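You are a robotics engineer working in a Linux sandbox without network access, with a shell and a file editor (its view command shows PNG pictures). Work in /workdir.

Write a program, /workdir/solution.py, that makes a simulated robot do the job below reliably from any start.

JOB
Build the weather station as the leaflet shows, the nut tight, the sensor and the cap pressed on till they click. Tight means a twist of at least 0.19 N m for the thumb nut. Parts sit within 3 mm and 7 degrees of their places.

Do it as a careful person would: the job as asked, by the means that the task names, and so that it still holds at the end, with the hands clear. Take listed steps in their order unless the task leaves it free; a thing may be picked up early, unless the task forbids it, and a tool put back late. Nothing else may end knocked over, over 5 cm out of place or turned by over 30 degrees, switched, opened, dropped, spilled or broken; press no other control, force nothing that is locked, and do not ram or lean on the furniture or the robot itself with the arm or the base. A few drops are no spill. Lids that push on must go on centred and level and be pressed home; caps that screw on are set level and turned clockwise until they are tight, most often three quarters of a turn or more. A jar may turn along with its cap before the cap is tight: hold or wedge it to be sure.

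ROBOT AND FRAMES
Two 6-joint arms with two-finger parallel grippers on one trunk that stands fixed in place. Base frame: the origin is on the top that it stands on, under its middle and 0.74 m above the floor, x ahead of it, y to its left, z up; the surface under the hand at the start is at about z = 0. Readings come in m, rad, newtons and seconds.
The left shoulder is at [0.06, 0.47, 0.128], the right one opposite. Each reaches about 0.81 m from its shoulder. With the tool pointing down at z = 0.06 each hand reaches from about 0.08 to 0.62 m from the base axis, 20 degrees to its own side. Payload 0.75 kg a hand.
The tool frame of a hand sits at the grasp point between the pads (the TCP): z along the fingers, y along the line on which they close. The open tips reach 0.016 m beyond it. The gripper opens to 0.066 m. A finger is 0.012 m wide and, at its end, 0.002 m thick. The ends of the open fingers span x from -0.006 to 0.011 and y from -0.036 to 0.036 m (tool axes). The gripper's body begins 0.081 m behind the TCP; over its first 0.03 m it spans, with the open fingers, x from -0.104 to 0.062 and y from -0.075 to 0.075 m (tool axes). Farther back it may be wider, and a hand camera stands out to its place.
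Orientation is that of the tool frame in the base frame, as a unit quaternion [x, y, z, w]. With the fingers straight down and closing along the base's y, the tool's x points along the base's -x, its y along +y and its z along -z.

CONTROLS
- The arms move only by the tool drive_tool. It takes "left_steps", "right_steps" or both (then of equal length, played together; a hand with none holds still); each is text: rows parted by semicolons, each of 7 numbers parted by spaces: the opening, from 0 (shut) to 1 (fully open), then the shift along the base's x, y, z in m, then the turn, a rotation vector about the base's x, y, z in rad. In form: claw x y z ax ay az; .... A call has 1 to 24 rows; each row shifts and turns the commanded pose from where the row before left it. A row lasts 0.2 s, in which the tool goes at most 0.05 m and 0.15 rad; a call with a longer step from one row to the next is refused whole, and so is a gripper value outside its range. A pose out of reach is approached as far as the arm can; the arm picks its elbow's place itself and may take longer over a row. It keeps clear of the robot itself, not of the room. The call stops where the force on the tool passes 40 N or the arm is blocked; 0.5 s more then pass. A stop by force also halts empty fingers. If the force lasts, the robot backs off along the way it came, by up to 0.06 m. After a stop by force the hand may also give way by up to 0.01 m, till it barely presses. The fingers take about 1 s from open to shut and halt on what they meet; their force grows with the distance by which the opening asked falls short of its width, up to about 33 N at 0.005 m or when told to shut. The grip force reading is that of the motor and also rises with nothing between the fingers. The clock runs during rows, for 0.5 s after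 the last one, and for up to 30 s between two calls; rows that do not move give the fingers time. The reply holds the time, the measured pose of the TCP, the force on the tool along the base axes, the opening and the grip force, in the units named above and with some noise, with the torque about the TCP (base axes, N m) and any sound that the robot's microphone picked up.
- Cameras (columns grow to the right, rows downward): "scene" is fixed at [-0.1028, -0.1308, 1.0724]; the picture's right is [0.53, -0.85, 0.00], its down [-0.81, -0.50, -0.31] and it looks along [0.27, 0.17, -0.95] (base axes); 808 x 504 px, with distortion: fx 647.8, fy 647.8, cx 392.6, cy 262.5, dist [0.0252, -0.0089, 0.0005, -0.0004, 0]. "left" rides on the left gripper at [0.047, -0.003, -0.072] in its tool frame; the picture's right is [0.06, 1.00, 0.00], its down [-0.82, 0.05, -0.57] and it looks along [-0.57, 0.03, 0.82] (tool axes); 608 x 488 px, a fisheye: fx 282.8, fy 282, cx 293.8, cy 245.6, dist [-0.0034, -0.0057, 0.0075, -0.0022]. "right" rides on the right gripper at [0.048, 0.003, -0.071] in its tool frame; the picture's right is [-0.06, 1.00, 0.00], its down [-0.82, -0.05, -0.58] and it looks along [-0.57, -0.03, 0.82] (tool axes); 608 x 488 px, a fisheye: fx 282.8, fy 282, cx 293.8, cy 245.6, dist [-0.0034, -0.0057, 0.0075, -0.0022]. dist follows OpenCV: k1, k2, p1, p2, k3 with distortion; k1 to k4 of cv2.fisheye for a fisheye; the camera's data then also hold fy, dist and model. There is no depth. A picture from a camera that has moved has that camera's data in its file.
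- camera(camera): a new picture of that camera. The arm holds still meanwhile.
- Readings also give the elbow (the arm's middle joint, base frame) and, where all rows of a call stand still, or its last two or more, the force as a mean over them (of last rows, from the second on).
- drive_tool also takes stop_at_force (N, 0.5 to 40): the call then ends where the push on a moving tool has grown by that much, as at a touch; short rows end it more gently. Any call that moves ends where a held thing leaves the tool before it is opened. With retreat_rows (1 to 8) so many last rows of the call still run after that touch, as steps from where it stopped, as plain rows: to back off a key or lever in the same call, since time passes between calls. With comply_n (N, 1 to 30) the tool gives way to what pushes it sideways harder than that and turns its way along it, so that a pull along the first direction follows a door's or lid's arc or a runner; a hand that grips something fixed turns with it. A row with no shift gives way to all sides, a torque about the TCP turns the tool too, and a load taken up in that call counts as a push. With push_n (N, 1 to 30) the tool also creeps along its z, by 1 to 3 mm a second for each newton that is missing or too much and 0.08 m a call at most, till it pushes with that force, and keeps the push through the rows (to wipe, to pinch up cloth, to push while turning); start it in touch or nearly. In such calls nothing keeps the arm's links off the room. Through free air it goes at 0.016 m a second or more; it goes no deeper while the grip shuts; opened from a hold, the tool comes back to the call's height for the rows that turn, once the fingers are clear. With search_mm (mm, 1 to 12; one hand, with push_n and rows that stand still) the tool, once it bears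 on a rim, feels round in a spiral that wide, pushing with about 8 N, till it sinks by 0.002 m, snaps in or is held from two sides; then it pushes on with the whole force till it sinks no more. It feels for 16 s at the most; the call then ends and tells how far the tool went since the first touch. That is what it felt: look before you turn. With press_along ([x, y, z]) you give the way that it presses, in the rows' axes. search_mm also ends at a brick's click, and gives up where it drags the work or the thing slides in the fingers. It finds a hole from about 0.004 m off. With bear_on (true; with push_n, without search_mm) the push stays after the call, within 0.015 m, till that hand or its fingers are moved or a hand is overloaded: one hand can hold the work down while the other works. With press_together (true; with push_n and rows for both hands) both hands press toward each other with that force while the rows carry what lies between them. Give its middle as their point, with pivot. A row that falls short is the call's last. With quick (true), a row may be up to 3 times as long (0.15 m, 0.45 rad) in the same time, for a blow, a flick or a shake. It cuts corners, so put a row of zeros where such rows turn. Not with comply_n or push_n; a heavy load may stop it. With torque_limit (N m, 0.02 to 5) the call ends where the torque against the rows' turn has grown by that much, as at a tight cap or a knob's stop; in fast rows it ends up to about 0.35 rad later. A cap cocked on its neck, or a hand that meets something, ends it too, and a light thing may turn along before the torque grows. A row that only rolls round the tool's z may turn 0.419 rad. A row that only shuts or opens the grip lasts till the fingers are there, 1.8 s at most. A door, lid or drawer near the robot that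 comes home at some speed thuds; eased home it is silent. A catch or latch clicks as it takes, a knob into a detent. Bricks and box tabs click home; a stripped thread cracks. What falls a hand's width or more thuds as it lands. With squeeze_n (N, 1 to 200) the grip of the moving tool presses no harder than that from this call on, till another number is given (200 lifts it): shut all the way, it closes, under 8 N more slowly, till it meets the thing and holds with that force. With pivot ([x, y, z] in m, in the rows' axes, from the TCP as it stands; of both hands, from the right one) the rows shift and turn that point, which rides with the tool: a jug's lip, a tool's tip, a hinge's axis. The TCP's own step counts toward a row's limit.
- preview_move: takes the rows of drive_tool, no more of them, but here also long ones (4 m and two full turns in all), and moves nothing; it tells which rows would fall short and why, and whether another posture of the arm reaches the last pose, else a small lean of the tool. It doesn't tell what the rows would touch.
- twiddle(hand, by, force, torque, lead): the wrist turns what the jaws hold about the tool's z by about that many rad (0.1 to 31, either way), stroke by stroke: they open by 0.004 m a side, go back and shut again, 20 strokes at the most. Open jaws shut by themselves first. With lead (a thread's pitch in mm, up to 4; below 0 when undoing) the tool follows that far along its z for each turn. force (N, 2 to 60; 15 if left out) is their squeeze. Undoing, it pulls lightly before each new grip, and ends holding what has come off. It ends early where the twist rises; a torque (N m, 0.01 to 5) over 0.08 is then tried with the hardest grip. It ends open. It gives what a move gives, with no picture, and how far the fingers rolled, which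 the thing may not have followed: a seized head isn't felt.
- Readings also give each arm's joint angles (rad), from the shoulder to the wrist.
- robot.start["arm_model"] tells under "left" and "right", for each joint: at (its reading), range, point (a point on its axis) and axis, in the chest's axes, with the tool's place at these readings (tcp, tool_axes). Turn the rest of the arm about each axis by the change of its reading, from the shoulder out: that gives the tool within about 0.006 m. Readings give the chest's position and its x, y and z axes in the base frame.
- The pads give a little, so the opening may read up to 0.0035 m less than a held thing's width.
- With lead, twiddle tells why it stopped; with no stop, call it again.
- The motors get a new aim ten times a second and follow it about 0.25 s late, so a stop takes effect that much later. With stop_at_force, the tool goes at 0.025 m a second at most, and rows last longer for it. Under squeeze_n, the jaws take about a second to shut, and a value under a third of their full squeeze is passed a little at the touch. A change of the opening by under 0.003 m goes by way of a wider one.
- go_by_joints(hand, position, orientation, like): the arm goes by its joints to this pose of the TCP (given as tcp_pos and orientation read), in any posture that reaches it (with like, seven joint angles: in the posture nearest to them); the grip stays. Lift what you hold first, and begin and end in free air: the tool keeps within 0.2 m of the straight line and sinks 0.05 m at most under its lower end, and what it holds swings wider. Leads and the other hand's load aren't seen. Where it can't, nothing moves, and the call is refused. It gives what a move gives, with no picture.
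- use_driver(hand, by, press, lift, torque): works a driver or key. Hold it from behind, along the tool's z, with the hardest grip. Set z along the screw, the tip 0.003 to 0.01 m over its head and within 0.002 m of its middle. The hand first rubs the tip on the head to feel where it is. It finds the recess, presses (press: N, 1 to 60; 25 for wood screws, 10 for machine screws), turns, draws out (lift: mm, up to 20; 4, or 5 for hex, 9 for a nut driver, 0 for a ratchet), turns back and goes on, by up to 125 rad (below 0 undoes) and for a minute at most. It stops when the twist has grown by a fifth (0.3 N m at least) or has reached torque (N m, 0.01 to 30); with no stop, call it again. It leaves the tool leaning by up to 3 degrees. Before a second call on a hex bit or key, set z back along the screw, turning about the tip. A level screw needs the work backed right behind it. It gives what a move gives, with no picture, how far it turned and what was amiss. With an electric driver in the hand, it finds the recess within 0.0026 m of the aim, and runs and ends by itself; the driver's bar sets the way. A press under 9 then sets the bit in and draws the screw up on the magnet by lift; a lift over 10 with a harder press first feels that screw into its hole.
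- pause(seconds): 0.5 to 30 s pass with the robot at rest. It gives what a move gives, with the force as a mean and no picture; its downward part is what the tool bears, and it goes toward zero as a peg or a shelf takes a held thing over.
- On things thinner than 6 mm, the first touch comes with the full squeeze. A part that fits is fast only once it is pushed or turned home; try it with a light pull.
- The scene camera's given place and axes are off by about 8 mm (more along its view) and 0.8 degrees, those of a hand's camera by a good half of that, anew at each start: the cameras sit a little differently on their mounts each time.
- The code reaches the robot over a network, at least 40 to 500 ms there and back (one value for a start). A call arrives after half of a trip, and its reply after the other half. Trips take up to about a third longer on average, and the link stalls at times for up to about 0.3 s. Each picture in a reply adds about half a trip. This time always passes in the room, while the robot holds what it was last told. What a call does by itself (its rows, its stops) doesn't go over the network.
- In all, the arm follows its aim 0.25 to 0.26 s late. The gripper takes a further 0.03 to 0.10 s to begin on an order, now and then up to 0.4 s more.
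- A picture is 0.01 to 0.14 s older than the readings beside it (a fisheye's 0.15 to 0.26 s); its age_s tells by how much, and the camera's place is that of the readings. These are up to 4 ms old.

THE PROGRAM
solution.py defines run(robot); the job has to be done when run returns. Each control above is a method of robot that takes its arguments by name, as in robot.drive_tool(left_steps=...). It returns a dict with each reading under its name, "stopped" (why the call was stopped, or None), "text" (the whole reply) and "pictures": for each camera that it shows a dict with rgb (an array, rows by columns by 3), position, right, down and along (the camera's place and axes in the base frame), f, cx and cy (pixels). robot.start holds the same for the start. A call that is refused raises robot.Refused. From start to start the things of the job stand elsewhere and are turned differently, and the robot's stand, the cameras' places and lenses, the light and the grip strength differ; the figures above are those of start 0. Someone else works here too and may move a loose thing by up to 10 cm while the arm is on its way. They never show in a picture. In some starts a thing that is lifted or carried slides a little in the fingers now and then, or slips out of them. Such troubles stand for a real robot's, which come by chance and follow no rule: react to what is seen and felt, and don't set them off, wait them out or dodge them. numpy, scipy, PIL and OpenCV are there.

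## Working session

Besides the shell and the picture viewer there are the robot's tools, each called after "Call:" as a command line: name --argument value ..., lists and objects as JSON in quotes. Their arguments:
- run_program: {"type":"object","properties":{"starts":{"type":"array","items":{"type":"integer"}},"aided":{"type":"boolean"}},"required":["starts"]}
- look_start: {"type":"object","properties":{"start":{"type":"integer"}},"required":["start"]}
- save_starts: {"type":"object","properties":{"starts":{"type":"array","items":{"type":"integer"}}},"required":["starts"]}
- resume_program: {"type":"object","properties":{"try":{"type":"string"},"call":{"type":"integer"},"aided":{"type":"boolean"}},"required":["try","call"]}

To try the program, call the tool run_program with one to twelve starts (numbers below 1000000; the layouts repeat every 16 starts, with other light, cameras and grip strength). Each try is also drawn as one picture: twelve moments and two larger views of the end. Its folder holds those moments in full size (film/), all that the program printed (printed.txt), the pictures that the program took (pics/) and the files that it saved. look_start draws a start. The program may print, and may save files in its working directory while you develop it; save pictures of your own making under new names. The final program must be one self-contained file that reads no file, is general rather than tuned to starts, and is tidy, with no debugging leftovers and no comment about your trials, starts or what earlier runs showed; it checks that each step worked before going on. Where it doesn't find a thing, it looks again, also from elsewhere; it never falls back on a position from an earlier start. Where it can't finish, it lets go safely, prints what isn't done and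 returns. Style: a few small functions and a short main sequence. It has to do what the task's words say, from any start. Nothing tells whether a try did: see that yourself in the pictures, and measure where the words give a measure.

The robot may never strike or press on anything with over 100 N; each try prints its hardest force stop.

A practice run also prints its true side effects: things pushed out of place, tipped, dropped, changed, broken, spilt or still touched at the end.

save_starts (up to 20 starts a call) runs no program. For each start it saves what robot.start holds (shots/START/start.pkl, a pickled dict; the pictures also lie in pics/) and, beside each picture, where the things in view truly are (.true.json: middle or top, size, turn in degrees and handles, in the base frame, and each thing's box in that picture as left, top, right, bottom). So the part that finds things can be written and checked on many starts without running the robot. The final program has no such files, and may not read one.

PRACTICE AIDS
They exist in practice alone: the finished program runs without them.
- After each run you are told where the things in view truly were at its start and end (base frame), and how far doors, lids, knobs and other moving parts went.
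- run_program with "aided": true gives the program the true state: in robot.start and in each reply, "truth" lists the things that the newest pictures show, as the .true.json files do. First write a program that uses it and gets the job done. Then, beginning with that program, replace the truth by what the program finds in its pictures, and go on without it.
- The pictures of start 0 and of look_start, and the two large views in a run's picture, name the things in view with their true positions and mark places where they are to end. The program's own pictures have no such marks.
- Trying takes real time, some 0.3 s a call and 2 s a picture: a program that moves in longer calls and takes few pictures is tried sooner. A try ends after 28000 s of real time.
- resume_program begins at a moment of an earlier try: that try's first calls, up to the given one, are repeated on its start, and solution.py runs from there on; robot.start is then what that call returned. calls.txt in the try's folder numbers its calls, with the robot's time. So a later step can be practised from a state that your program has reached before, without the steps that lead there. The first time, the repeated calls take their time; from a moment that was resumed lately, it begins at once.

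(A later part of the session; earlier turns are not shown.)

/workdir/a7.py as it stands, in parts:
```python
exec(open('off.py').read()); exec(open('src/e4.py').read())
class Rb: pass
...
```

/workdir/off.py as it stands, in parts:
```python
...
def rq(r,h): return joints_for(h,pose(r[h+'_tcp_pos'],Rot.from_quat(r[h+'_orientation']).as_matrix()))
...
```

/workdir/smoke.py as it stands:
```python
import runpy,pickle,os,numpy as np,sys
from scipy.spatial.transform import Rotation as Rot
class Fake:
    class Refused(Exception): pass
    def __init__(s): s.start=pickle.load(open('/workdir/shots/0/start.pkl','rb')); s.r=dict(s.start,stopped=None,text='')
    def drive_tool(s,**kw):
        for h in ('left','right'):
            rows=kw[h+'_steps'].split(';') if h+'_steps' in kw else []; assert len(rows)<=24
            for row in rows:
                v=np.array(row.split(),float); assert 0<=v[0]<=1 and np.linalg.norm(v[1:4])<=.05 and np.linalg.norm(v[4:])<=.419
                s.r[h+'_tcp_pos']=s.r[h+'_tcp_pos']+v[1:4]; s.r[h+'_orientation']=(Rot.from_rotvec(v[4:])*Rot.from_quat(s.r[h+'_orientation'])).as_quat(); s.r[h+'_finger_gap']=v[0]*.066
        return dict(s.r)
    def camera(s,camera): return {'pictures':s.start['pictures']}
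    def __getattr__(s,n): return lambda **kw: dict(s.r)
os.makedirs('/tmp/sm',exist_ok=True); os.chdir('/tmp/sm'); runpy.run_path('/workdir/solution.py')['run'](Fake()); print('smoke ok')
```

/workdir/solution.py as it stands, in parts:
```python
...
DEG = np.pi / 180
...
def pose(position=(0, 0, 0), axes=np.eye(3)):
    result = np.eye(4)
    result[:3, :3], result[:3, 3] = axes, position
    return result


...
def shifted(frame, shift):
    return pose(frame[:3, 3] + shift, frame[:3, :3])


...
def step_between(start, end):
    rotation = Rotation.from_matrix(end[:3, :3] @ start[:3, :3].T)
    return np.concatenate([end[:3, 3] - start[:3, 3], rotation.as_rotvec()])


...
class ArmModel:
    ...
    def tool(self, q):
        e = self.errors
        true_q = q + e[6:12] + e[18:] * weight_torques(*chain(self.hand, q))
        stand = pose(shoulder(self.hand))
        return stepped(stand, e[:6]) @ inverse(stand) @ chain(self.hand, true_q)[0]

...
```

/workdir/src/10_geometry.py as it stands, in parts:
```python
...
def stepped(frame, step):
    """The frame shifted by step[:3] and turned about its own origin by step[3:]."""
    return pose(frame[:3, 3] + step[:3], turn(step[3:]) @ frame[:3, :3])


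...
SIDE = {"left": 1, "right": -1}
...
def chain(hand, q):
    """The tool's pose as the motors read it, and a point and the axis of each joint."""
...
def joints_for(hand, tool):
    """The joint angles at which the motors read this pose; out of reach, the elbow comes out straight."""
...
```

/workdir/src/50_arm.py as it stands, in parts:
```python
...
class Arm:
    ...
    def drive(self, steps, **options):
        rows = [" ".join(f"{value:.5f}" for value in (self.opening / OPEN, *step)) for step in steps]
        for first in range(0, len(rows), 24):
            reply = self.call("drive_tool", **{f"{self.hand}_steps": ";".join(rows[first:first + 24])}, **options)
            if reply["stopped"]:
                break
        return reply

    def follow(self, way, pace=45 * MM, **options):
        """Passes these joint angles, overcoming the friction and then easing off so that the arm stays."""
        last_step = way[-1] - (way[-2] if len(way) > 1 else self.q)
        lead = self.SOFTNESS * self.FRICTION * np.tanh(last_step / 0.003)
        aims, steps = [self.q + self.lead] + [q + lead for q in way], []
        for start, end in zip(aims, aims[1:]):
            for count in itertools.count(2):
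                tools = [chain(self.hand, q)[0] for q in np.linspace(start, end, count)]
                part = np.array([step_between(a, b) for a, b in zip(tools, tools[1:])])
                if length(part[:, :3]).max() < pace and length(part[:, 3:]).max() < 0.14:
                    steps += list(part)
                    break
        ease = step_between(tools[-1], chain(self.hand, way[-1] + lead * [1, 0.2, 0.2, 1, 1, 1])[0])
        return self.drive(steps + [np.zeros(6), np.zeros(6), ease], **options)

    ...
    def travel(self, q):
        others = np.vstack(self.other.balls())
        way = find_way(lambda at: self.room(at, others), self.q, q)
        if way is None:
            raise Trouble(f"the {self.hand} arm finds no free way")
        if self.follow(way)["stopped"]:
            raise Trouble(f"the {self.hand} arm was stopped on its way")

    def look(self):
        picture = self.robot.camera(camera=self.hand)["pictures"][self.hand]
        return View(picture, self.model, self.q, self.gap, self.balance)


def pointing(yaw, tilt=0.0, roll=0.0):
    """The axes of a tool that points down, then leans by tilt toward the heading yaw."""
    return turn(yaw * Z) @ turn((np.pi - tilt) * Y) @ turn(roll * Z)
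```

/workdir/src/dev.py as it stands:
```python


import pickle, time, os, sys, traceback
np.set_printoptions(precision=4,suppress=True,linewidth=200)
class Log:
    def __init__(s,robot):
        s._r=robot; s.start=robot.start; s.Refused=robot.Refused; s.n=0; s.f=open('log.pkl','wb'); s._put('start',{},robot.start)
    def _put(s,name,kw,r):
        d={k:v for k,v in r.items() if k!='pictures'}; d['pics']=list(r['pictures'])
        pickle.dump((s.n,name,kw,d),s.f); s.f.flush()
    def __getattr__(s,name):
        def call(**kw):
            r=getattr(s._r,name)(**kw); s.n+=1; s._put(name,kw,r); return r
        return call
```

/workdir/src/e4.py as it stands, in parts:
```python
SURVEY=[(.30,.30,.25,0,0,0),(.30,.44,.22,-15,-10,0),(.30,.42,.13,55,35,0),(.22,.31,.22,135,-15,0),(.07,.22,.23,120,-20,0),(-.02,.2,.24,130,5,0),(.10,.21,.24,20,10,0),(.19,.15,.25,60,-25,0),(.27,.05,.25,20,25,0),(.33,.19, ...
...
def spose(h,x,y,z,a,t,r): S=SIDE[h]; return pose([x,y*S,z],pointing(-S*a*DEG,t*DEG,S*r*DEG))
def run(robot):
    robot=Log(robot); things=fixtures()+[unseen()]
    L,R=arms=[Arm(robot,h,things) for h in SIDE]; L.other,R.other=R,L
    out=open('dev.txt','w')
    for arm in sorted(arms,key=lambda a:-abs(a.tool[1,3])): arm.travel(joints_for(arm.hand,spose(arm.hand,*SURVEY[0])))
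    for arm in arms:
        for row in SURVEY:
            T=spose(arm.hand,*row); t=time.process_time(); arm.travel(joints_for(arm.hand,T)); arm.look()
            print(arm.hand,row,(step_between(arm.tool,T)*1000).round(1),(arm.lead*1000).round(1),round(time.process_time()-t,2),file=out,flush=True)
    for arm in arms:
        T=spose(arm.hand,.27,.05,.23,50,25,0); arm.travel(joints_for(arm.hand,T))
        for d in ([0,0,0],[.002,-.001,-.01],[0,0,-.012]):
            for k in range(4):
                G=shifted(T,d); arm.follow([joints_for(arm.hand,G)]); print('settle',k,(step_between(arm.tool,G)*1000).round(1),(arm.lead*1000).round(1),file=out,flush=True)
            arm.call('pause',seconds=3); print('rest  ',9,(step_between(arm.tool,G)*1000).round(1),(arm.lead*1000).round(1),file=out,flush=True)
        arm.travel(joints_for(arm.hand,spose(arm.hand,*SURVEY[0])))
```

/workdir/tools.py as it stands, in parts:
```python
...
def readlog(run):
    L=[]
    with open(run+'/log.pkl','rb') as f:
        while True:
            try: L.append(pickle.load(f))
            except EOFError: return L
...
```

Call:
run_program --starts '[16,17,18,19,20,21,22,23]'

```text
start 16: the program ran to its end; ended at 182 s after 98 calls; force stops 0; side effects: none; picture: runs/007_start16/film.png
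truly, at the start (base frame, m): mast foot middle [0.326, -0.005, 0.086], turned -7.0 degrees; louvre dish middle [0.151, 0.053, 0.008], turned -88.0 degrees; louvre dish middle [0.347, 0.098, 0.008], turned -177.0 degrees; louvre dish middle [0.126, 0.343, 0.008], turned 65.0 degrees; louvre dish middle [0.154, 0.197, 0.008], turned -105.0 degrees; roof dish middle [0.386, 0.27, 0.008], turned 175.0 degrees; ball bearing middle [0.257, -0.2, 0.021], turned -90.0 degrees; rotor hub middle [0.351, -0.411, 0.011], turned -23.0 degrees; wind cup middle [0.415, -0.176, 0.008], turned 55.0 degrees; wind cup middle [0.454, -0.296, 0.008], turned -35.0 degrees; wind cup middle [0.213, -0.2, 0.011], turned 141.0 degrees; humidity sensor middle [0.416, -0.385, 0.01], turned -9.0 degrees; thumb nut middle [0.188, -0.107, 0.007], turned -167.0 degrees; mast cap middle [0.37, 0.207, 0.012], turned 0.0 degrees; parts board middle [0.295, -0.245, 0.014], turned -90.0 degrees; leaflet middle [0.567, -0.024, 0.133], turned -92.0 degrees
truly, at the end (base frame, m): mast foot middle [0.326, -0.005, 0.086], turned -7.0 degrees; louvre dish middle [0.151, 0.053, 0.008], turned -88.0 degrees; louvre dish middle [0.347, 0.098, 0.008], turned -177.0 degrees; louvre dish middle [0.126, 0.343, 0.008], turned 65.0 degrees; louvre dish middle [0.154, 0.197, 0.008], turned -105.0 degrees; roof dish middle [0.386, 0.27, 0.008], turned 175.0 degrees; ball bearing middle [0.257, -0.2, 0.021], turned -90.0 degrees; rotor hub middle [0.351, -0.411, 0.011], turned -23.0 degrees; wind cup middle [0.415, -0.176, 0.008], turned 55.0 degrees; wind cup middle [0.454, -0.296, 0.008], turned -35.0 degrees; wind cup middle [0.213, -0.2, 0.011], turned 141.0 degrees; humidity sensor middle [0.416, -0.385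, 0.01], turned -9.0 degrees; thumb nut middle [0.188, -0.107, 0.007], turned -167.0 degrees; mast cap middle [0.37, 0.207, 0.012], turned 0.0 degrees; parts board middle [0.295, -0.245, 0.014], turned -90.0 degrees; leaflet middle [0.567, -0.024, 0.133], turned -92.0 degrees

start 17: the program ran to its end; ended at 178 s after 99 calls; force stops 0; side effects: none; picture: runs/007_start17/film.png
truly, at the start (base frame, m): mast foot middle [0.308, 0.021, 0.086], turned -87.0 degrees; louvre dish middle [0.07, 0.132, 0.008], turned -28.0 degrees; louvre dish middle [0.329, 0.132, 0.008], turned 164.0 degrees; louvre dish middle [0.364, 0.256, 0.008], turned -5.0 degrees; louvre dish middle [0.183, 0.271, 0.008], turned 106.0 degrees; roof dish middle [0.338, 0.394, 0.008], turned 155.0 degrees; ball bearing middle [0.264, -0.151, 0.021], turned -90.0 degrees; rotor hub middle [0.207, -0.259, 0.017], turned -142.0 degrees; wind cup middle [0.481, -0.195, 0.008], turned 58.0 degrees; wind cup middle [0.192, 0.035, 0.008], turned 29.0 degrees; wind cup middle [0.12, -0.097, 0.008], turned 102.0 degrees; humidity sensor middle [0.395, -0.05, 0.01], turned 14.0 degrees; thumb nut middle [0.173, -0.085, 0.007], turned 1.0 degrees; mast cap middle [0.226, 0.169, 0.012], turned -102.0 degrees; parts board middle [0.302, -0.196, 0.014], turned -90.0 degrees; leaflet middle [0.546, 0.119, 0.133], turned -85.0 degrees
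truly, at the end (base frame, m): mast foot middle [0.308, 0.021, 0.086], turned -87.0 degrees; louvre dish middle [0.07, 0.132, 0.008], turned -28.0 degrees; louvre dish middle [0.329, 0.132, 0.008], turned 164.0 degrees; louvre dish middle [0.364, 0.256, 0.008], turned -5.0 degrees; louvre dish middle [0.183, 0.271, 0.008], turned 106.0 degrees; roof dish middle [0.338, 0.394, 0.008], turned 155.0 degrees; ball bearing middle [0.264, -0.151, 0.021], turned -90.0 degrees; rotor hub middle [0.207, -0.259, 0.017], turned -142.0 degrees; wind cup middle [0.481, -0.195, 0.008], turned 58.0 degrees; wind cup middle [0.192, 0.035, 0.008], turned 29.0 degrees; wind cup middle [0.12, -0.097, 0.008], turned 102.0 degrees; humidity sensor middle [0.395, -0.05, 0.01], turned 14.0 degrees; thumb nut middle [0.173, -0.085, 0.007], turned 1.0 degrees; mast cap middle [0.226, 0.169, 0.012], turned -102.0 degrees; parts board middle [0.302, -0.196, 0.014], turned -90.0 degrees; leaflet middle [0.546, 0.119, 0.133], turned -85.0 degrees

start 18: the program ran to its end; ended at 178 s after 98 calls; force stops 0; side effects: none; picture: runs/007_start18/film.png
truly, at the start (base frame, m): mast foot middle [0.25, 0.007, 0.086], turned -8.0 degrees; louvre dish middle [0.145, 0.216, 0.008], turned 19.0 degrees; louvre dish middle [0.377, -0.019, 0.008], turned 172.0 degrees; louvre dish middle [0.184, 0.345, 0.008], turned -68.0 degrees; louvre dish middle [0.33, 0.187, 0.008], turned -26.0 degrees; roof dish middle [0.135, -0.01, 0.008], turned 39.0 degrees; ball bearing middle [0.257, -0.2, 0.021], turned -90.0 degrees; rotor hub middle [0.428, -0.337, 0.011], turned -165.0 degrees; wind cup middle [0.115, -0.109, 0.008], turned 118.0 degrees; wind cup middle [0.342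, -0.187, 0.018], turned 169.0 degrees; wind cup middle [0.383, -0.132, 0.008], turned -48.0 degrees; humidity sensor middle [0.39, -0.266, 0.01], turned 5.0 degrees; thumb nut middle [0.178, -0.249, 0.007], turned -165.0 degrees; mast cap middle [0.367, -0.076, 0.012], turned 71.0 degrees; parts board middle [0.295, -0.245, 0.014], turned -90.0 degrees; leaflet middle [0.574, -0.056, 0.133], turned -91.0 degrees
truly, at the end (base frame, m): mast foot middle [0.25, 0.007, 0.086], turned -8.0 degrees; louvre dish middle [0.145, 0.216, 0.008], turned 19.0 degrees; louvre dish middle [0.377, -0.019, 0.008], turned 172.0 degrees; louvre dish middle [0.184, 0.345, 0.008], turned -68.0 degrees; louvre dish middle [0.33, 0.187, 0.008], turned -26.0 degrees; roof dish middle [0.135, -0.01, 0.008], turned 39.0 degrees; ball bearing middle [0.257, -0.2, 0.021], turned -90.0 degrees; rotor hub middle [0.428, -0.337, 0.011], turned -165.0 degrees; wind cup middle [0.115, -0.109, 0.008], turned 118.0 degrees; wind cup middle [0.342, -0.187, 0.018], turned 169.0 degrees; wind cup middle [0.383, -0.132, 0.008], turned -48.0 degrees; humidity sensor middle [0.39, -0.266, 0.01], turned 5.0 degrees; thumb nut middle [0.178, -0.249, 0.007], turned -165.0 degrees; mast cap middle [0.367, -0.076, 0.012], turned 71.0 degrees; parts board middle [0.295, -0.245, 0.014], turned -90.0 degrees; leaflet middle [0.574, -0.056, 0.133], turned -91.0 degrees

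start 19: the program ran to its end; ended at 198 s after 98 calls; force stops 0; side effects: none; picture: runs/007_start19/film.png
truly, at the start (base frame, m): mast foot middle [0.127, -0.011, 0.086], turned 92.0 degrees; louvre dish middle [0.263, 0.012, 0.008], turned -95.0 degrees; louvre dish middle [-0.003, 0.167, 0.008], turned -122.0 degrees; louvre dish middle [0.069, 0.285, 0.008], turned 107.0 degrees; louvre dish middle [0.171, 0.247, 0.008], turned 75.0 degrees; roof dish middle [0.278, 0.332, 0.008], turned -17.0 degrees; ball bearing middle [0.107, -0.2, 0.021], turned -90.0 degrees; rotor hub middle [0.151, -0.27, 0.022], turned -169.0 degrees; wind cup middle [-0.084, -0.245, 0.008], turned -152.0 degrees; wind cup middle [0.309, -0.292, 0.008], turned -83.0 degrees; wind cup middle [0.275, -0.212, 0.008], turned 17.0 degrees; humidity sensor middle [0.232, 0.065, 0.01], turned -35.0 degrees; thumb nut middle [0.238, -0.104, 0.007], turned 120.0 degrees; mast cap middle [0.301, -0.408, 0.012], turned 121.0 degrees; leaflet middle [0.432, 0.043, 0.133], turned -96.0 degrees; parts board middle [0.145, -0.245, 0.014], turned -90.0 degrees
truly, at the end (base frame, m): mast foot middle [0.127, -0.011, 0.086], turned 92.0 degrees; louvre dish middle [0.263, 0.012, 0.008], turned -95.0 degrees; louvre dish middle [-0.003, 0.167, 0.008], turned -122.0 degrees; louvre dish middle [0.069, 0.285, 0.008], turned 107.0 degrees; louvre dish middle [0.171, 0.247, 0.008], turned 75.0 degrees; roof dish middle [0.278, 0.332, 0.008], turned -17.0 degrees; ball bearing middle [0.107, -0.2, 0.021], turned -90.0 degrees; rotor hub middle [0.151, -0.27, 0.022], turned -169.0 degrees; wind cup middle [-0.084, -0.245, 0.008], turned -152.0 degrees; wind cup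 middle [0.309, -0.292, 0.008], turned -83.0 degrees; wind cup middle [0.275, -0.212, 0.008], turned 17.0 degrees; humidity sensor middle [0.232, 0.065, 0.01], turned -35.0 degrees; thumb nut middle [0.238, -0.104, 0.007], turned 120.0 degrees; mast cap middle [0.301, -0.408, 0.012], turned 121.0 degrees; parts board middle [0.145, -0.245, 0.014], turned -90.0 degrees; leaflet middle [0.432, 0.043, 0.133], turned -96.0 degrees

start 20: the program ran to its end; ended at 219 s after 98 calls; force stops 0; side effects: none; picture: runs/007_start20/film.png
truly, at the start (base frame, m): mast foot middle [0.245, 0.019, 0.086], turned -118.0 degrees; louvre dish middle [0.374, 0.327, 0.008], turned 106.0 degrees; louvre dish middle [0.278, 0.279, 0.008], turned 22.0 degrees; louvre dish middle [0.077, 0.135, 0.008], turned 167.0 degrees; louvre dish middle [0.159, 0.225, 0.008], turned 159.0 degrees; roof dish middle [0.323, 0.451, 0.008], turned -153.0 degrees; ball bearing middle [0.207, -0.15, 0.021], turned -90.0 degrees; rotor hub middle [0.155, -0.272, 0.017], turned 112.0 degrees; wind cup middle [0.375, -0.134, 0.008], turned -103.0 degrees; wind cup middle [0.384, 0.075, 0.008], turned -158.0 degrees; wind cup middle [0.068, -0.031, 0.008], turned -142.0 degrees; humidity sensor middle [0.235, -0.215, 0.021], turned -53.0 degrees; thumb nut middle [0.371, -0.281, 0.007], turned -21.0 degrees; mast cap middle [0.217, 0.16, 0.012], turned 118.0 degrees; leaflet middle [0.544, 0.029, 0.133], turned -87.0 degrees; parts board middle [0.245, -0.195, 0.014], turned -90.0 degrees
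truly, at the end (base frame, m): mast foot middle [0.245, 0.019, 0.086], turned -118.0 degrees; louvre dish middle [0.374, 0.327, 0.008], turned 106.0 degrees; louvre dish middle [0.278, 0.279, 0.008], turned 22.0 degrees; louvre dish middle [0.077, 0.135, 0.008], turned 167.0 degrees; louvre dish middle [0.159, 0.225, 0.008], turned 159.0 degrees; roof dish middle [0.323, 0.451, 0.008], turned -153.0 degrees; ball bearing middle [0.207, -0.15, 0.021], turned -90.0 degrees; rotor hub middle [0.155, -0.272, 0.017], turned 112.0 degrees; wind cup middle [0.375, -0.134, 0.008], turned -103.0 degrees; wind cup middle [0.384, 0.075, 0.008], turned -158.0 degrees; wind cup middle [0.068, -0.031, 0.008], turned -142.0 degrees; humidity sensor middle [0.235, -0.215, 0.021], turned -53.0 degrees; thumb nut middle [0.371, -0.281, 0.007], turned -21.0 degrees; mast cap middle [0.217, 0.16, 0.012], turned 118.0 degrees; parts board middle [0.245, -0.195, 0.014], turned -90.0 degrees; leaflet middle [0.544, 0.029, 0.133], turned -87.0 degrees

start 21: the program ran to its end; ended at 215 s after 98 calls; force stops 0; side effects: none; picture: runs/007_start21/film.png
truly, at the start (base frame, m): mast foot middle [0.256, 0.125, 0.086], turned -85.0 degrees; louvre dish middle [0.27, 0.306, 0.008], turned 115.0 degrees; louvre dish middle [0.406, 0.034, 0.008], turned 94.0 degrees; louvre dish middle [0.35, 0.465, 0.008], turned 24.0 degrees; louvre dish middle [0.393, 0.269, 0.008], turned -9.0 degrees; roof dish middle [0.233, 0.441, 0.008], turned -125.0 degrees; ball bearing middle [0.257, -0.1, 0.021], turned -90.0 degrees; rotor hub middle [0.397, -0.246, 0.011], turned -68.0 degrees; wind cup middle [0.408, -0.078, 0.008], turned -144.0 degrees; wind cup middle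 [0.088, 0.099, 0.008], turned 107.0 degrees; wind cup middle [0.414, -0.373, 0.008], turned 4.0 degrees; humidity sensor middle [0.35, 0.017, 0.01], turned 79.0 degrees; thumb nut middle [0.343, 0.089, 0.007], turned 119.0 degrees; mast cap middle [0.075, -0.151, 0.012], turned -20.0 degrees; leaflet middle [0.572, 0.13, 0.133], turned -85.0 degrees; parts board middle [0.295, -0.145, 0.014], turned -90.0 degrees
truly, at the end (base frame, m): mast foot middle [0.256, 0.125, 0.086], turned -85.0 degrees; louvre dish middle [0.27, 0.306, 0.008], turned 115.0 degrees; louvre dish middle [0.406, 0.034, 0.008], turned 94.0 degrees; louvre dish middle [0.35, 0.465, 0.008], turned 24.0 degrees; louvre dish middle [0.393, 0.269, 0.008], turned -9.0 degrees; roof dish middle [0.233, 0.441, 0.008], turned -125.0 degrees; ball bearing middle [0.257, -0.1, 0.021], turned -90.0 degrees; rotor hub middle [0.397, -0.246, 0.011], turned -68.0 degrees; wind cup middle [0.408, -0.078, 0.008], turned -144.0 degrees; wind cup middle [0.088, 0.099, 0.008], turned 107.0 degrees; wind cup middle [0.414, -0.373, 0.008], turned 4.0 degrees; humidity sensor middle [0.35, 0.017, 0.01], turned 79.0 degrees; thumb nut middle [0.343, 0.089, 0.007], turned 119.0 degrees; mast cap middle [0.075, -0.151, 0.012], turned -20.0 degrees; parts board middle [0.295, -0.145, 0.014], turned -90.0 degrees; leaflet middle [0.572, 0.13, 0.133], turned -85.0 degrees

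start 22: the program ran to its end; ended at 196 s after 98 calls; force stops 0; side effects: none; picture: runs/007_start22/film.png
truly, at the start (base frame, m): mast foot middle [0.24, 0.069, 0.086], turned -102.0 degrees; louvre dish middle [0.228, 0.299, 0.008], turned 156.0 degrees; louvre dish middle [0.281, 0.195, 0.008], turned 110.0 degrees; louvre dish middle [0.268, 0.418, 0.008], turned -119.0 degrees; louvre dish middle [0.427, 0.29, 0.008], turned 87.0 degrees; roof dish middle [0.125, 0.288, 0.008], turned -151.0 degrees; ball bearing middle [0.266, -0.085, 0.021], turned -87.0 degrees; rotor hub middle [0.224, -0.153, 0.019], turned 179.0 degrees; wind cup middle [0.416, -0.059, 0.008], turned 118.0 degrees; wind cup middle [0.236, -0.355, 0.008], turned 65.0 degrees; wind cup middle [0.374, -0.372, 0.008], turned -35.0 degrees; humidity sensor middle [0.296, -0.227, 0.021], turned -63.0 degrees; thumb nut middle [0.166, -0.103, 0.007], turned 49.0 degrees; mast cap middle [0.364, 0.044, 0.012], turned 17.0 degrees; parts board middle [0.307, -0.128, 0.014], turned -87.0 degrees; leaflet middle [0.574, 0.0, 0.133], turned -91.0 degrees
truly, at the end (base frame, m): mast foot middle [0.24, 0.069, 0.086], turned -102.0 degrees; louvre dish middle [0.228, 0.299, 0.008], turned 156.0 degrees; louvre dish middle [0.281, 0.195, 0.008], turned 110.0 degrees; louvre dish middle [0.268, 0.418, 0.008], turned -119.0 degrees; louvre dish middle [0.427, 0.29, 0.008], turned 87.0 degrees; roof dish middle [0.125, 0.288, 0.008], turned -151.0 degrees; ball bearing middle [0.266, -0.085, 0.021], turned -87.0 degrees; rotor hub middle [0.224, -0.153, 0.019], turned 179.0 degrees; wind cup middle [0.416, -0.059, 0.008], turned 118.0 degrees; wind cup middle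 [0.236, -0.355, 0.008], turned 65.0 degrees; wind cup middle [0.374, -0.372, 0.008], turned -35.0 degrees; humidity sensor middle [0.296, -0.227, 0.021], turned -63.0 degrees; thumb nut middle [0.166, -0.103, 0.007], turned 49.0 degrees; mast cap middle [0.364, 0.044, 0.012], turned 17.0 degrees; parts board middle [0.307, -0.128, 0.014], turned -87.0 degrees; leaflet middle [0.574, 0.0, 0.133], turned -91.0 degrees

start 23: the program ran to its end; ended at 191 s after 98 calls; force stops 0; side effects: none; picture: runs/007_start23/film.png
truly, at the start (base frame, m): mast foot middle [0.157, 0.052, 0.086], turned 113.0 degrees; louvre dish middle [-0.013, 0.105, 0.008], turned -114.0 degrees; louvre dish middle [0.196, 0.173, 0.008], turned 21.0 degrees; louvre dish middle [0.009, 0.274, 0.008], turned 121.0 degrees; louvre dish middle [0.165, 0.281, 0.008], turned 87.0 degrees; roof dish middle [0.265, 0.364, 0.008], turned 161.0 degrees; ball bearing middle [0.137, -0.208, 0.021], turned -91.0 degrees; rotor hub middle [0.078, -0.318, 0.017], turned 81.0 degrees; wind cup middle [0.206, -0.064, 0.008], turned -146.0 degrees; wind cup middle [0.372, -0.28, 0.008], turned -43.0 degrees; wind cup middle [0.328, -0.382, 0.008], turned -14.0 degrees; humidity sensor middle [0.073, -0.14, 0.01], turned 48.0 degrees; thumb nut middle [0.317, -0.094, 0.007], turned 129.0 degrees; mast cap middle [0.361, -0.186, 0.012], turned 34.0 degrees; leaflet middle [0.497, 0.026, 0.133], turned -88.0 degrees; parts board middle [0.174, -0.253, 0.014], turned -91.0 degrees
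truly, at the end (base frame, m): mast foot middle [0.157, 0.052, 0.086], turned 113.0 degrees; louvre dish middle [-0.013, 0.105, 0.008], turned -114.0 degrees; louvre dish middle [0.196, 0.173, 0.008], turned 21.0 degrees; louvre dish middle [0.009, 0.274, 0.008], turned 121.0 degrees; louvre dish middle [0.165, 0.281, 0.008], turned 87.0 degrees; roof dish middle [0.265, 0.364, 0.008], turned 161.0 degrees; ball bearing middle [0.137, -0.208, 0.021], turned -91.0 degrees; rotor hub middle [0.078, -0.318, 0.017], turned 81.0 degrees; wind cup middle [0.206, -0.064, 0.008], turned -146.0 degrees; wind cup middle [0.372, -0.28, 0.008], turned -43.0 degrees; wind cup middle [0.328, -0.382, 0.008], turned -14.0 degrees; humidity sensor middle [0.073, -0.14, 0.01], turned 48.0 degrees; thumb nut middle [0.317, -0.094, 0.007], turned 129.0 degrees; mast cap middle [0.361, -0.186, 0.012], turned 34.0 degrees; parts board middle [0.174, -0.253, 0.014], turned -91.0 degrees; leaflet middle [0.497, 0.026, 0.133], turned -88.0 degrees
```

```bash
cd /workdir; awk 'NR%4==0{print $1,$4,$9,$NF}' load.txt | tr '\n' ';'; cat runs/007_start17/dev.txt | sed 's/([^)]*)//; s/  */ /g' | awk 'NR<12||NR>30'
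```

```text
22:45:26 325 0.00 2;22:46:06 319 0.13 2;22:46:46 318 0.07 2;22:47:26 334 0.20 2;22:48:06 532 0.10 18;22:48:46 583 0.35 22;22:49:27 744 0.25 34;22:50:07 750 0.33 34;22:50:47 743 0.47 34;22:51:27 750 0.48 34;22:52:07 661 0.29 28;left [-0.1 -0.9 1.7 -4. -6. -2. ] [-1.8 -9. 3.7 1.8 -0.6 -0.3] 0.02
left [ 2.1 0.7 -1.3 2.8 3.3 -0.2] [ 0.4 2.3 -0.9 -1.5 2.9 0.4] 0.03
left [-0.9 -1.8 -1. 8.8 -7.7 5.7] [ 0.6 -2.6 1. -1.7 2.5 -0.4] 0.04
left [-1.5 -0.2 1.4 1.2 -9.9 5.2] [-0.2 -1.9 -3.2 1.6 2.7 -0.2] 0.05
left [ 2.4 1.5 1.9 -17.3 7.3 5.7] [ 0.5 4.7 -5.2 -0.1 2.8 -0.1] 0.03
left [-1.3 -0.9 -1. 2.2 2.1 -6.4] [-0.8 -7.9 6.5 -2.2 -2.8 0. ] 0.03
left [ 1.1 1.3 0.6 -12.5 12.9 2.9] [ 0.9 -4.6 0.1 -0. 3. -0.1] 0.05
left [ -1.9 0. 2.4 -11. -7.7 -10.9] [ 0.1 6.7 -6.4 -1.7 2.9 0.1] 0.03
left [ 1.2 -0.6 7.1 -19.3 9.7 4.8] [ -0.3 -10.4 0.2 2.2 -2.6 0.3] 0.03
left [ 0.1 -2.2 -1. -5.7 -1.3 -14.3] [-2.6 6.4 -4.9 -2.4 2.7 0.9] 0.03
left [ -2. 1.2 -0.3 -19.6 -19.3 12.2] [-0.9 -4.8 3.7 2. -2.9 1. ] 0.07
settle 0 [-1.5 0.5 3.7 -4.7 1.8 -0.4] [ -0.2 -18.6 3.9 1.7 -2.8 0.4]
settle 1 [ 1.5 0.9 4.2 -4.2 -7.5 -1.5] [ 0.9 -4.8 -3.3 -1.6 1.7 -0.2]
settle 2 [ 0.2 0.2 2. -9.7 2.4 3.4] [-0.2 -8.6 1.8 2.1 -1.8 0.3]
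settle 3 [ 0.6 1.2 1.6 -4.4 -0.1 4.6] [-1. -2.3 4.6 -0.7 -2.9 -0.2]
rest 9 [ 0.6 1.1 1.7 -4.4 -0.1 4.6] [-0. -0.8 4.1 -0.1 -2.2 -0.1]
settle 0 [ 0.7 -1.5 0.1 0.5 -7.6 -2.6] [-1. 3.5 -7.2 -1.8 2.5 -0.2]
settle 1 [-1.9 -0.9 -0.9 0.8 7.8 -2.5] [-1.4 0.6 -2.9 1.3 -0.8 0.5]
settle 2 [ 0.1 0.2 0.1 3.7 -4.3 -0. ] [ 0.8 4.2 -3. -1.8 0.8 -0.1]
settle 3 [-0.8 -0.1 0.2 1. -0.9 -1. ] [-2.1 1. -2.2 0.7 2.4 -0. ]
rest 9 [-0.8 -0.1 0.2 1. -0.9 -1. ] [-0.4 1.4 -1.2 1.2 2.1 0.4]
settle 0 [-0.4 0.4 0.6 -4.4 -3.2 -2.2] [-1.7 -2.1 0.1 1.3 0.2 0.3]
settle 1 [ 0. 0.5 4. -6.1 2.4 -2.5] [ -0.9 -12.2 0.1 1.9 -2.2 0.6]
settle 2 [ 1.4 0.7 2.9 -5.2 -6.6 4.7] [ 0.5 -9.2 1.6 -1.7 -1.9 -0.9]
settle 3 [-0.9 -0.7 2.2 -7.7 1. 1.2] [ 0.9 -4.9 -1.6 0.5 0.3 0.3]
rest 9 [-1.1 -0.7 1.7 -5.1 1.9 1.4] [ 0.9 -7.8 -1.6 0.8 0.4 -0. ]
settle 0 [-1.7 -0.6 5.7 13.9 -3.1 -0.1] [ 1.5 -10.6 -1.3 -1.2 -0.8 -0.5]
settle 1 [-0.7 -0.1 4.8 13.9 -3.1 -0.1] [ 1.5 -12.3 -1. -1.4 -1.2 -0.2]
settle 2 [-0.2 -1.2 4.7 7.4 -3.9 0.7] [ -0.9 -16.4 4.3 1.7 -3. 0.6]
settle 3 [ 0.6 -1.2 4.8 6.4 -6.5 0.1] [ 0.6 -6. -3.7 0.1 2.3 0.1]
rest 9 [ 0.7 -1.1 4. 6.4 -6.5 0.1] [-0.4 -7.1 -3.2 0.1 2.2 0.3]
settle 0 [ 0.5 -0.6 5.1 6.4 -6.5 0.1] [ 0.7 -13.8 -0.3 -1. -2.5 -0.4]
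settle 1 [-0.5 0.3 2.7 9.5 1.8 -0.8] [-0.2 -4.6 -0.5 0.8 -1.4 0.8]
settle 2 [ 1.2 -0.1 2.8 8.2 -5.7 0.5] [-1.6 -5.3 1.2 1.2 -1.7 0.5]
settle 3 [-1.2 -1.1 1.7 1.3 4.5 0.4] [-0.6 -8.1 2.9 -1.5 0.4 -0.7]
rest 9 [-1.1 -0.8 1.8 -0.3 4.2 -2.6] [-0.2 -4.8 3.2 -0.8 0.1 -0.3]
settle 0 [-0.8 0.4 0.3 7.7 1. -1.2] [ 0.9 -3.7 -7. 0.6 2.8 0.3]
settle 1 [-0.1 0.2 2.2 1.2 -5.1 9.7] [ 0.4 -4.3 0.2 1.3 -1.9 0.3]
settle 2 [ 0.9 -0.2 2.1 5.5 -6. -7.3] [-1.4 -0.5 -6.7 0.7 1.7 0.4]
settle 3 [-1.1 -0.3 1.6 4.4 5.9 2.9] [ 1.1 -7.4 6.1 -1.2 -2.8 -0. ]
rest 9 [-0.9 -0.2 1.6 4.4 5.9 2.9] [ 1.6 -7.1 3.5 -1.6 -2. -0.6]
```

```bash
cd /workdir; cat > a6.py <<'E'
exec(open('off.py').read())
for s,h in ((17,'right'),(20,'left')):
    L=readlog(f'runs/007_start{s}'); S=SIDE[h]; P=[i for i,l in enumerate(L) if l[1]=='pause']; P=P[:3] if h=='left' else P[3:]
    pq=None
    for n,name,kw,r in L[P[0]-5:P[2]+1]:
        q=rq(r,h); j=np.array(r[h+'_joint angles'])[[0,1,3,4,5,6]]*[-S,1,1,-S,1,-S]; T,Pt,A=chain(h,q); tau=np.cross(A,Pt[3]-Pt)@np.array(r[h+'_wrist_force'])+A@np.array(r[h+'_ft_torque'])
        f=lambda v,k='%5.1f':' '.join(k%x for x in v[:5])
        if pq is not None:
            rows=[np.array(x.split(),float)[1:] for x in kw[h+'_steps'].split(';')] if name=='drive_tool' else [np.zeros(6)]*2
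            c=stepped(chain(h,pq)[0],rows[0]); k=joints_for(h,c)-pq; e=joints_for(h,stepped(c,rows[-1]))-pq-k
            print('kick',f(k*1e3),'ease',f(e[1:3]*1e3),'|dq',f((q-pq)*1e3),'|dj',f((j-pj)*1e3,'%3.0f'),'|tau',f(tau,'%5.2f'))
        pq,pj=q,j
    print()
E
python a6.py
```

```text
kick   7.3 -22.5   3.0 -15.5   5.7 ease   6.3   1.6 |dq   4.4   0.5  -2.7 -14.3   7.9 |dj   3   0  -2 -12   7 |tau -0.39  1.77  0.27  0.08  0.10
kick   1.2 -10.6   6.7   4.0  -2.8 ease   6.3  -2.9 |dq   1.8  -3.0   1.0  -0.7   2.3 |dj   2  -2   0   0   4 |tau -0.36  2.04  0.22  0.09  0.15
kick  -1.1  -5.9   3.7   5.0  -5.4 ease   6.3  -1.5 |dq   0.9  -0.6   1.7   2.3  -6.4 |dj   0   0   2   3  -7 |tau  0.24  2.74 -0.94 -0.11  0.38
kick   0.1  -1.1  -6.9  -1.8   6.4 ease   6.4   1.2 |dq   0.5  -1.0   1.4   2.8  -0.2 |dj   2  -1   2   0   2 |tau -0.15  1.00  0.80 -0.01 -0.29
kick   0.0   0.0   0.0   0.0   0.0 ease   0.0   0.0 |dq   0.1  -0.6  -1.9   0.1   2.5 |dj   0   0  -2   0   0 |tau  0.10  1.19  0.69 -0.01 -0.27
kick  -7.7  -6.9  40.6  -4.0 -38.2 ease   6.1  -5.2 |dq  -6.7   0.6  36.3   0.6 -37.4 |dj  -5   0  37   0 -37 |tau -0.18  2.30  0.07  0.06  0.32
kick  -1.0  -1.5 -10.4  -3.4   8.3 ease   6.4   4.5 |dq   0.7  -2.4  -4.1  -8.7   5.8 |dj   0  -2  -7  -7   7 |tau  0.05  0.77  0.11 -0.05  0.18
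kick  -1.1  -7.7  -2.1   6.4  -2.1 ease   5.9   1.4 |dq   1.2   0.1  -0.9   6.7   2.9 |dj   0   0   0   9   2 |tau  0.40  0.89 -0.26 -0.07  0.22
kick  -1.3  -7.1  -0.9  -3.0  -5.5 ease   5.9  -0.2 |dq  -1.6  -0.1  -0.3  -6.7 -10.2 |dj  -2   0   0  -5 -11 |tau  0.16  1.36 -0.63  0.09 -0.05
kick   0.0   0.0   0.0   0.0   0.0 ease   0.0   0.0 |dq  -1.1  -2.0   3.3   2.6  -3.1 |dj   0   0   1  -2   0 |tau  0.05  0.80 -0.70  0.05 -0.01
kick   7.6  -2.2   4.1   0.7   4.2 ease   3.9  -3.7 |dq   5.6   1.6  -2.6  -2.8  10.6 |dj   5   0   0   0   9 |tau -0.23  0.62  1.53 -0.04 -0.35
kick   0.0  -6.5  18.3   3.4 -13.1 ease   5.3  -4.9 |dq   0.3  -1.1   8.0   2.7  -8.9 |dj   0  -2   7   2  -7 |tau -0.10  0.72 -0.04 -0.08  0.24
kick   0.2  -4.0  -7.4  -1.3   3.6 ease   4.5   3.6 |dq  -0.3   1.0  -2.7   7.3   3.6 |dj   0   0   0   7   0 |tau  0.35  0.09  1.45 -0.04 -0.22
kick   2.4  -9.7   6.8  -9.7  -6.0 ease   5.3  -0.1 |dq   2.4   0.4   0.3 -17.1  -4.5 |dj   2   0   0 -16  -4 |tau -0.28  1.24 -1.32  0.08  0.35
kick   0.0   0.0   0.0  -0.0   0.0 ease   0.0   0.0 |dq   0.4  -0.6   0.7  -0.2  -0.1 |dj   0   0   2   0  -1 |tau -0.40  1.18 -0.76  0.10  0.26

kick  -3.7 -24.5  19.1   9.2  -6.7 ease   6.2  -5.1 |dq  -6.2  -7.1  12.4  12.1  -7.5 |dj  -7  -7  13  10  -6 |tau -0.10  1.45 -1.10 -0.05  0.31
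kick   3.2  -6.0  -8.4  -7.2   4.6 ease   6.2   1.7 |dq   5.1  -4.5   2.2 -12.9  -5.0 |dj   6  -4   0 -10  -6 |tau  0.41  1.19  0.06 -0.07 -0.32
kick  -1.5  -0.7  -8.0   8.6   6.0 ease   4.3   4.0 |dq   0.8  -0.5  -0.6   8.0   6.0 |dj   0  -1   0  10   6 |tau -0.13  1.36 -0.13 -0.16 -0.14
kick  -4.6   1.7  -7.8  -2.5  -0.7 ease   3.6   3.5 |dq  -7.4  -0.3  -6.0   2.0  -0.4 |dj  -7   0  -6   0   0 |tau  0.07 -0.64  0.10 -0.05 -0.32
kick   0.0   0.0   0.0   0.0   0.0 ease   0.0   0.0 |dq  -0.2  -0.1   0.5   0.1  -0.3 |dj   0   0   0   0   0 |tau  0.23 -0.42  0.32 -0.06 -0.22
kick  10.3  10.8  34.6  -3.5 -34.6 ease  -6.0  -5.2 |dq  10.1   4.2  33.9  -6.4 -33.7 |dj  10   5  34  -8 -35 |tau -0.05  0.06  0.73  0.07 -0.11
kick  -2.8   6.2 -10.2   7.6   4.3 ease  -3.2   5.0 |dq   0.7   0.1  -1.3   0.6  -0.2 |dj   0   0   0   3   1 |tau  0.33 -0.27  1.48 -0.09 -0.02
kick  -2.1   4.0  -5.3   4.2   5.3 ease  -3.1   4.9 |dq  -3.1   3.2 -10.9  12.3  10.9 |dj  -2   3 -13  11  11 |tau  0.03  0.23 -0.22 -0.10  0.05
kick   0.8  -3.6  10.0 -11.4  -9.3 ease   2.8  -4.8 |dq   0.6   0.2   9.4 -11.5 -10.6 |dj   0   0   9  -9 -11 |tau -0.10 -0.19  0.91  0.05  0.19
kick   0.0  -0.0   0.0   0.0  -0.0 ease   0.0   0.0 |dq  -0.1   1.0  -2.3  -0.1   1.3 |dj   0   0   0  -2   0 |tau -0.25 -0.43  0.44  0.04  0.14
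kick  -5.7 -18.3  19.9   8.0  -6.9 ease   6.2  -5.1 |dq  -5.3  -2.4  11.9   3.7  -4.9 |dj  -5  -1  11   2  -5 |tau  0.05  1.84 -0.31 -0.06  0.32
kick   2.4  -2.0  -2.8   2.0   1.1 ease   6.1   0.6 |dq   0.0  -0.8   1.5   7.3  -2.6 |dj  -2  -2   1  10   0 |tau  0.47  0.36  0.69 -0.08 -0.23
kick   4.1  -9.9  -2.3  -8.4   1.2 ease   5.8   2.9 |dq   2.3   0.4  -1.9  -7.5   0.7 |dj   4   0  -1  -8  -2 |tau -0.49  1.59 -0.07  0.10  0.34
kick  -3.0  -3.0  -0.3   4.9   4.6 ease   6.0  -0.1 |dq   0.3  -0.2  -0.1   0.4   3.0 |dj   0   0   0   1   4 |tau  0.05  0.12  0.26  0.03 -0.24
kick   0.0  -0.0   0.0   0.0   0.0 ease   0.0   0.0 |dq  -0.1  -1.0   0.1   1.5  -0.5 |dj   0   0   0   0   0 |tau  0.15  0.38  0.16 -0.00 -0.16
```

```bash
cd /workdir; python - <<'E'
s=open('src/50_arm.py').read()
s=s.replace('''        """Passes these joint angles, overcoming the friction and then easing off so that the arm stays."""''','''        """Passes these joint angles, aiming as far beyond them as the friction asks."""''')
s=s.replace('''        ease = step_between(tools[-1], chain(self.hand, way[-1] + lead * [1, 0.2, 0.2, 1, 1, 1])[0])
        return self.drive(steps + [np.zeros(6), np.zeros(6), ease], **options)''','''        return self.drive(steps + [np.zeros(6)], **options)''')
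open('src/50_arm.py','w').write(s)
s=open('src/e4.py').read(); s=s[:s.index("    for arm in arms:\n        T=spose(arm.hand,.27")]
s+='''    rng=np.random.default_rng(int(abs(robot.start['left_tcp_pos'][0])*1e4))
    for arm in arms:
        h=arm.hand; T=spose(h,.27,.05,.235,50,20,0) if h=='left' else spose(h,.27,.02,.29,40,88,90); arm.travel(joints_for(h,T))
        for mode in 'ABCD'*2:
            G=shifted(T,rng.normal(0,.003,3)); arm.follow([joints_for(h,shifted(G,[0,0,.025])),joints_for(h,G)])
            for k in range(7):
                e=step_between(arm.tool,G); print('settle',h,mode,k,*(e*1000).round(2),file=out,flush=True)
                if k==6: break
                e[3:]=0
                if abs(e[2])<.0015: e[2]=0
                dq=joints_for(h,stepped(arm.tool,e))-arm.q
                if mode in 'BC':
                    s=np.sign(dq); want=arm.SOFTNESS*arm.FRICTION*(1 if mode=='B' else .6)
                    dq=dq+s*np.maximum(want-s*arm.lead,0)*np.tanh(abs(dq)/(.001 if mode=='B' else .002))
                if mode=='D':
                    _,P,A=chain(h,arm.q); J=np.cross(A,arm.tool[:3,3]-P).T; W=np.diag([.5,.02,.05,1,1,0]) ; dq=W@J.T@np.linalg.solve(J@W@J.T+np.diag([0,0,0 if e[2] else 1]),e[:3])
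                arm.drive([step_between(arm.tool,chain(h,arm.q+dq)[0]),np.zeros(6)])
        arm.travel(joints_for(h,spose(h,*SURVEY[0])))
    if os.getcwd().endswith(('24','sm')):
        things.pop(); L.travel(joints_for('left',pose([.25,.03,.33],pointing(-80*DEG,72*DEG,0))))
        for r in range(-120,181,45):
            R.travel(joints_for('right',pose([.27,-.13,.17],pointing((r+30)*DEG)))); L.look()
        for g in (.03,.01,0): R.opening=g; R.drive([np.zeros(6)]); R.look()
        L.look()
'''
open('src/e5.py','w').write(s)
E
cat src/[0-8][0-9]_*.py src/dev.py src/e5.py > solution.py; export OMP_NUM_THREADS=1; python smoke.py; python -c "
exec(open('off.py').read()); exec(open('src/e5.py').read())
print(joints_for('right',spose('right',.27,.02,.29,40,88,90)),joints_for('left',pose([.25,.03,.33],pointing(-80*DEG,72*DEG,0))))
print([joints_for('right',pose([.27,-.13,.17],pointing((r+30)*DEG)))[5].round(2) for r in range(-120,181,45)])"
```

```text
smoke ok
[ 1.3952 -0.0082  2.0328 -2.014   0.7897  0.6224] [-1.0152 -0.1938  1.9055 -1.0956  0.4091  1.1829]
[np.float64(2.59), np.float64(1.8), np.float64(1.02), np.float64(0.23), np.float64(-0.55), np.float64(-1.34), np.float64(-2.12)]
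```

```bash
cd /workdir; sed -i 's/pose(\[.25,.03,.33\],pointing(-80\*DEG,72\*DEG,0))/pose([.25,.055,.30],pointing(-80*DEG,72*DEG,0))/' src/e5.py; cat src/[0-8][0-9]_*.py src/dev.py src/e5.py > solution.py; export OMP_NUM_THREADS=1; python smoke.py
```

```text
smoke ok
```

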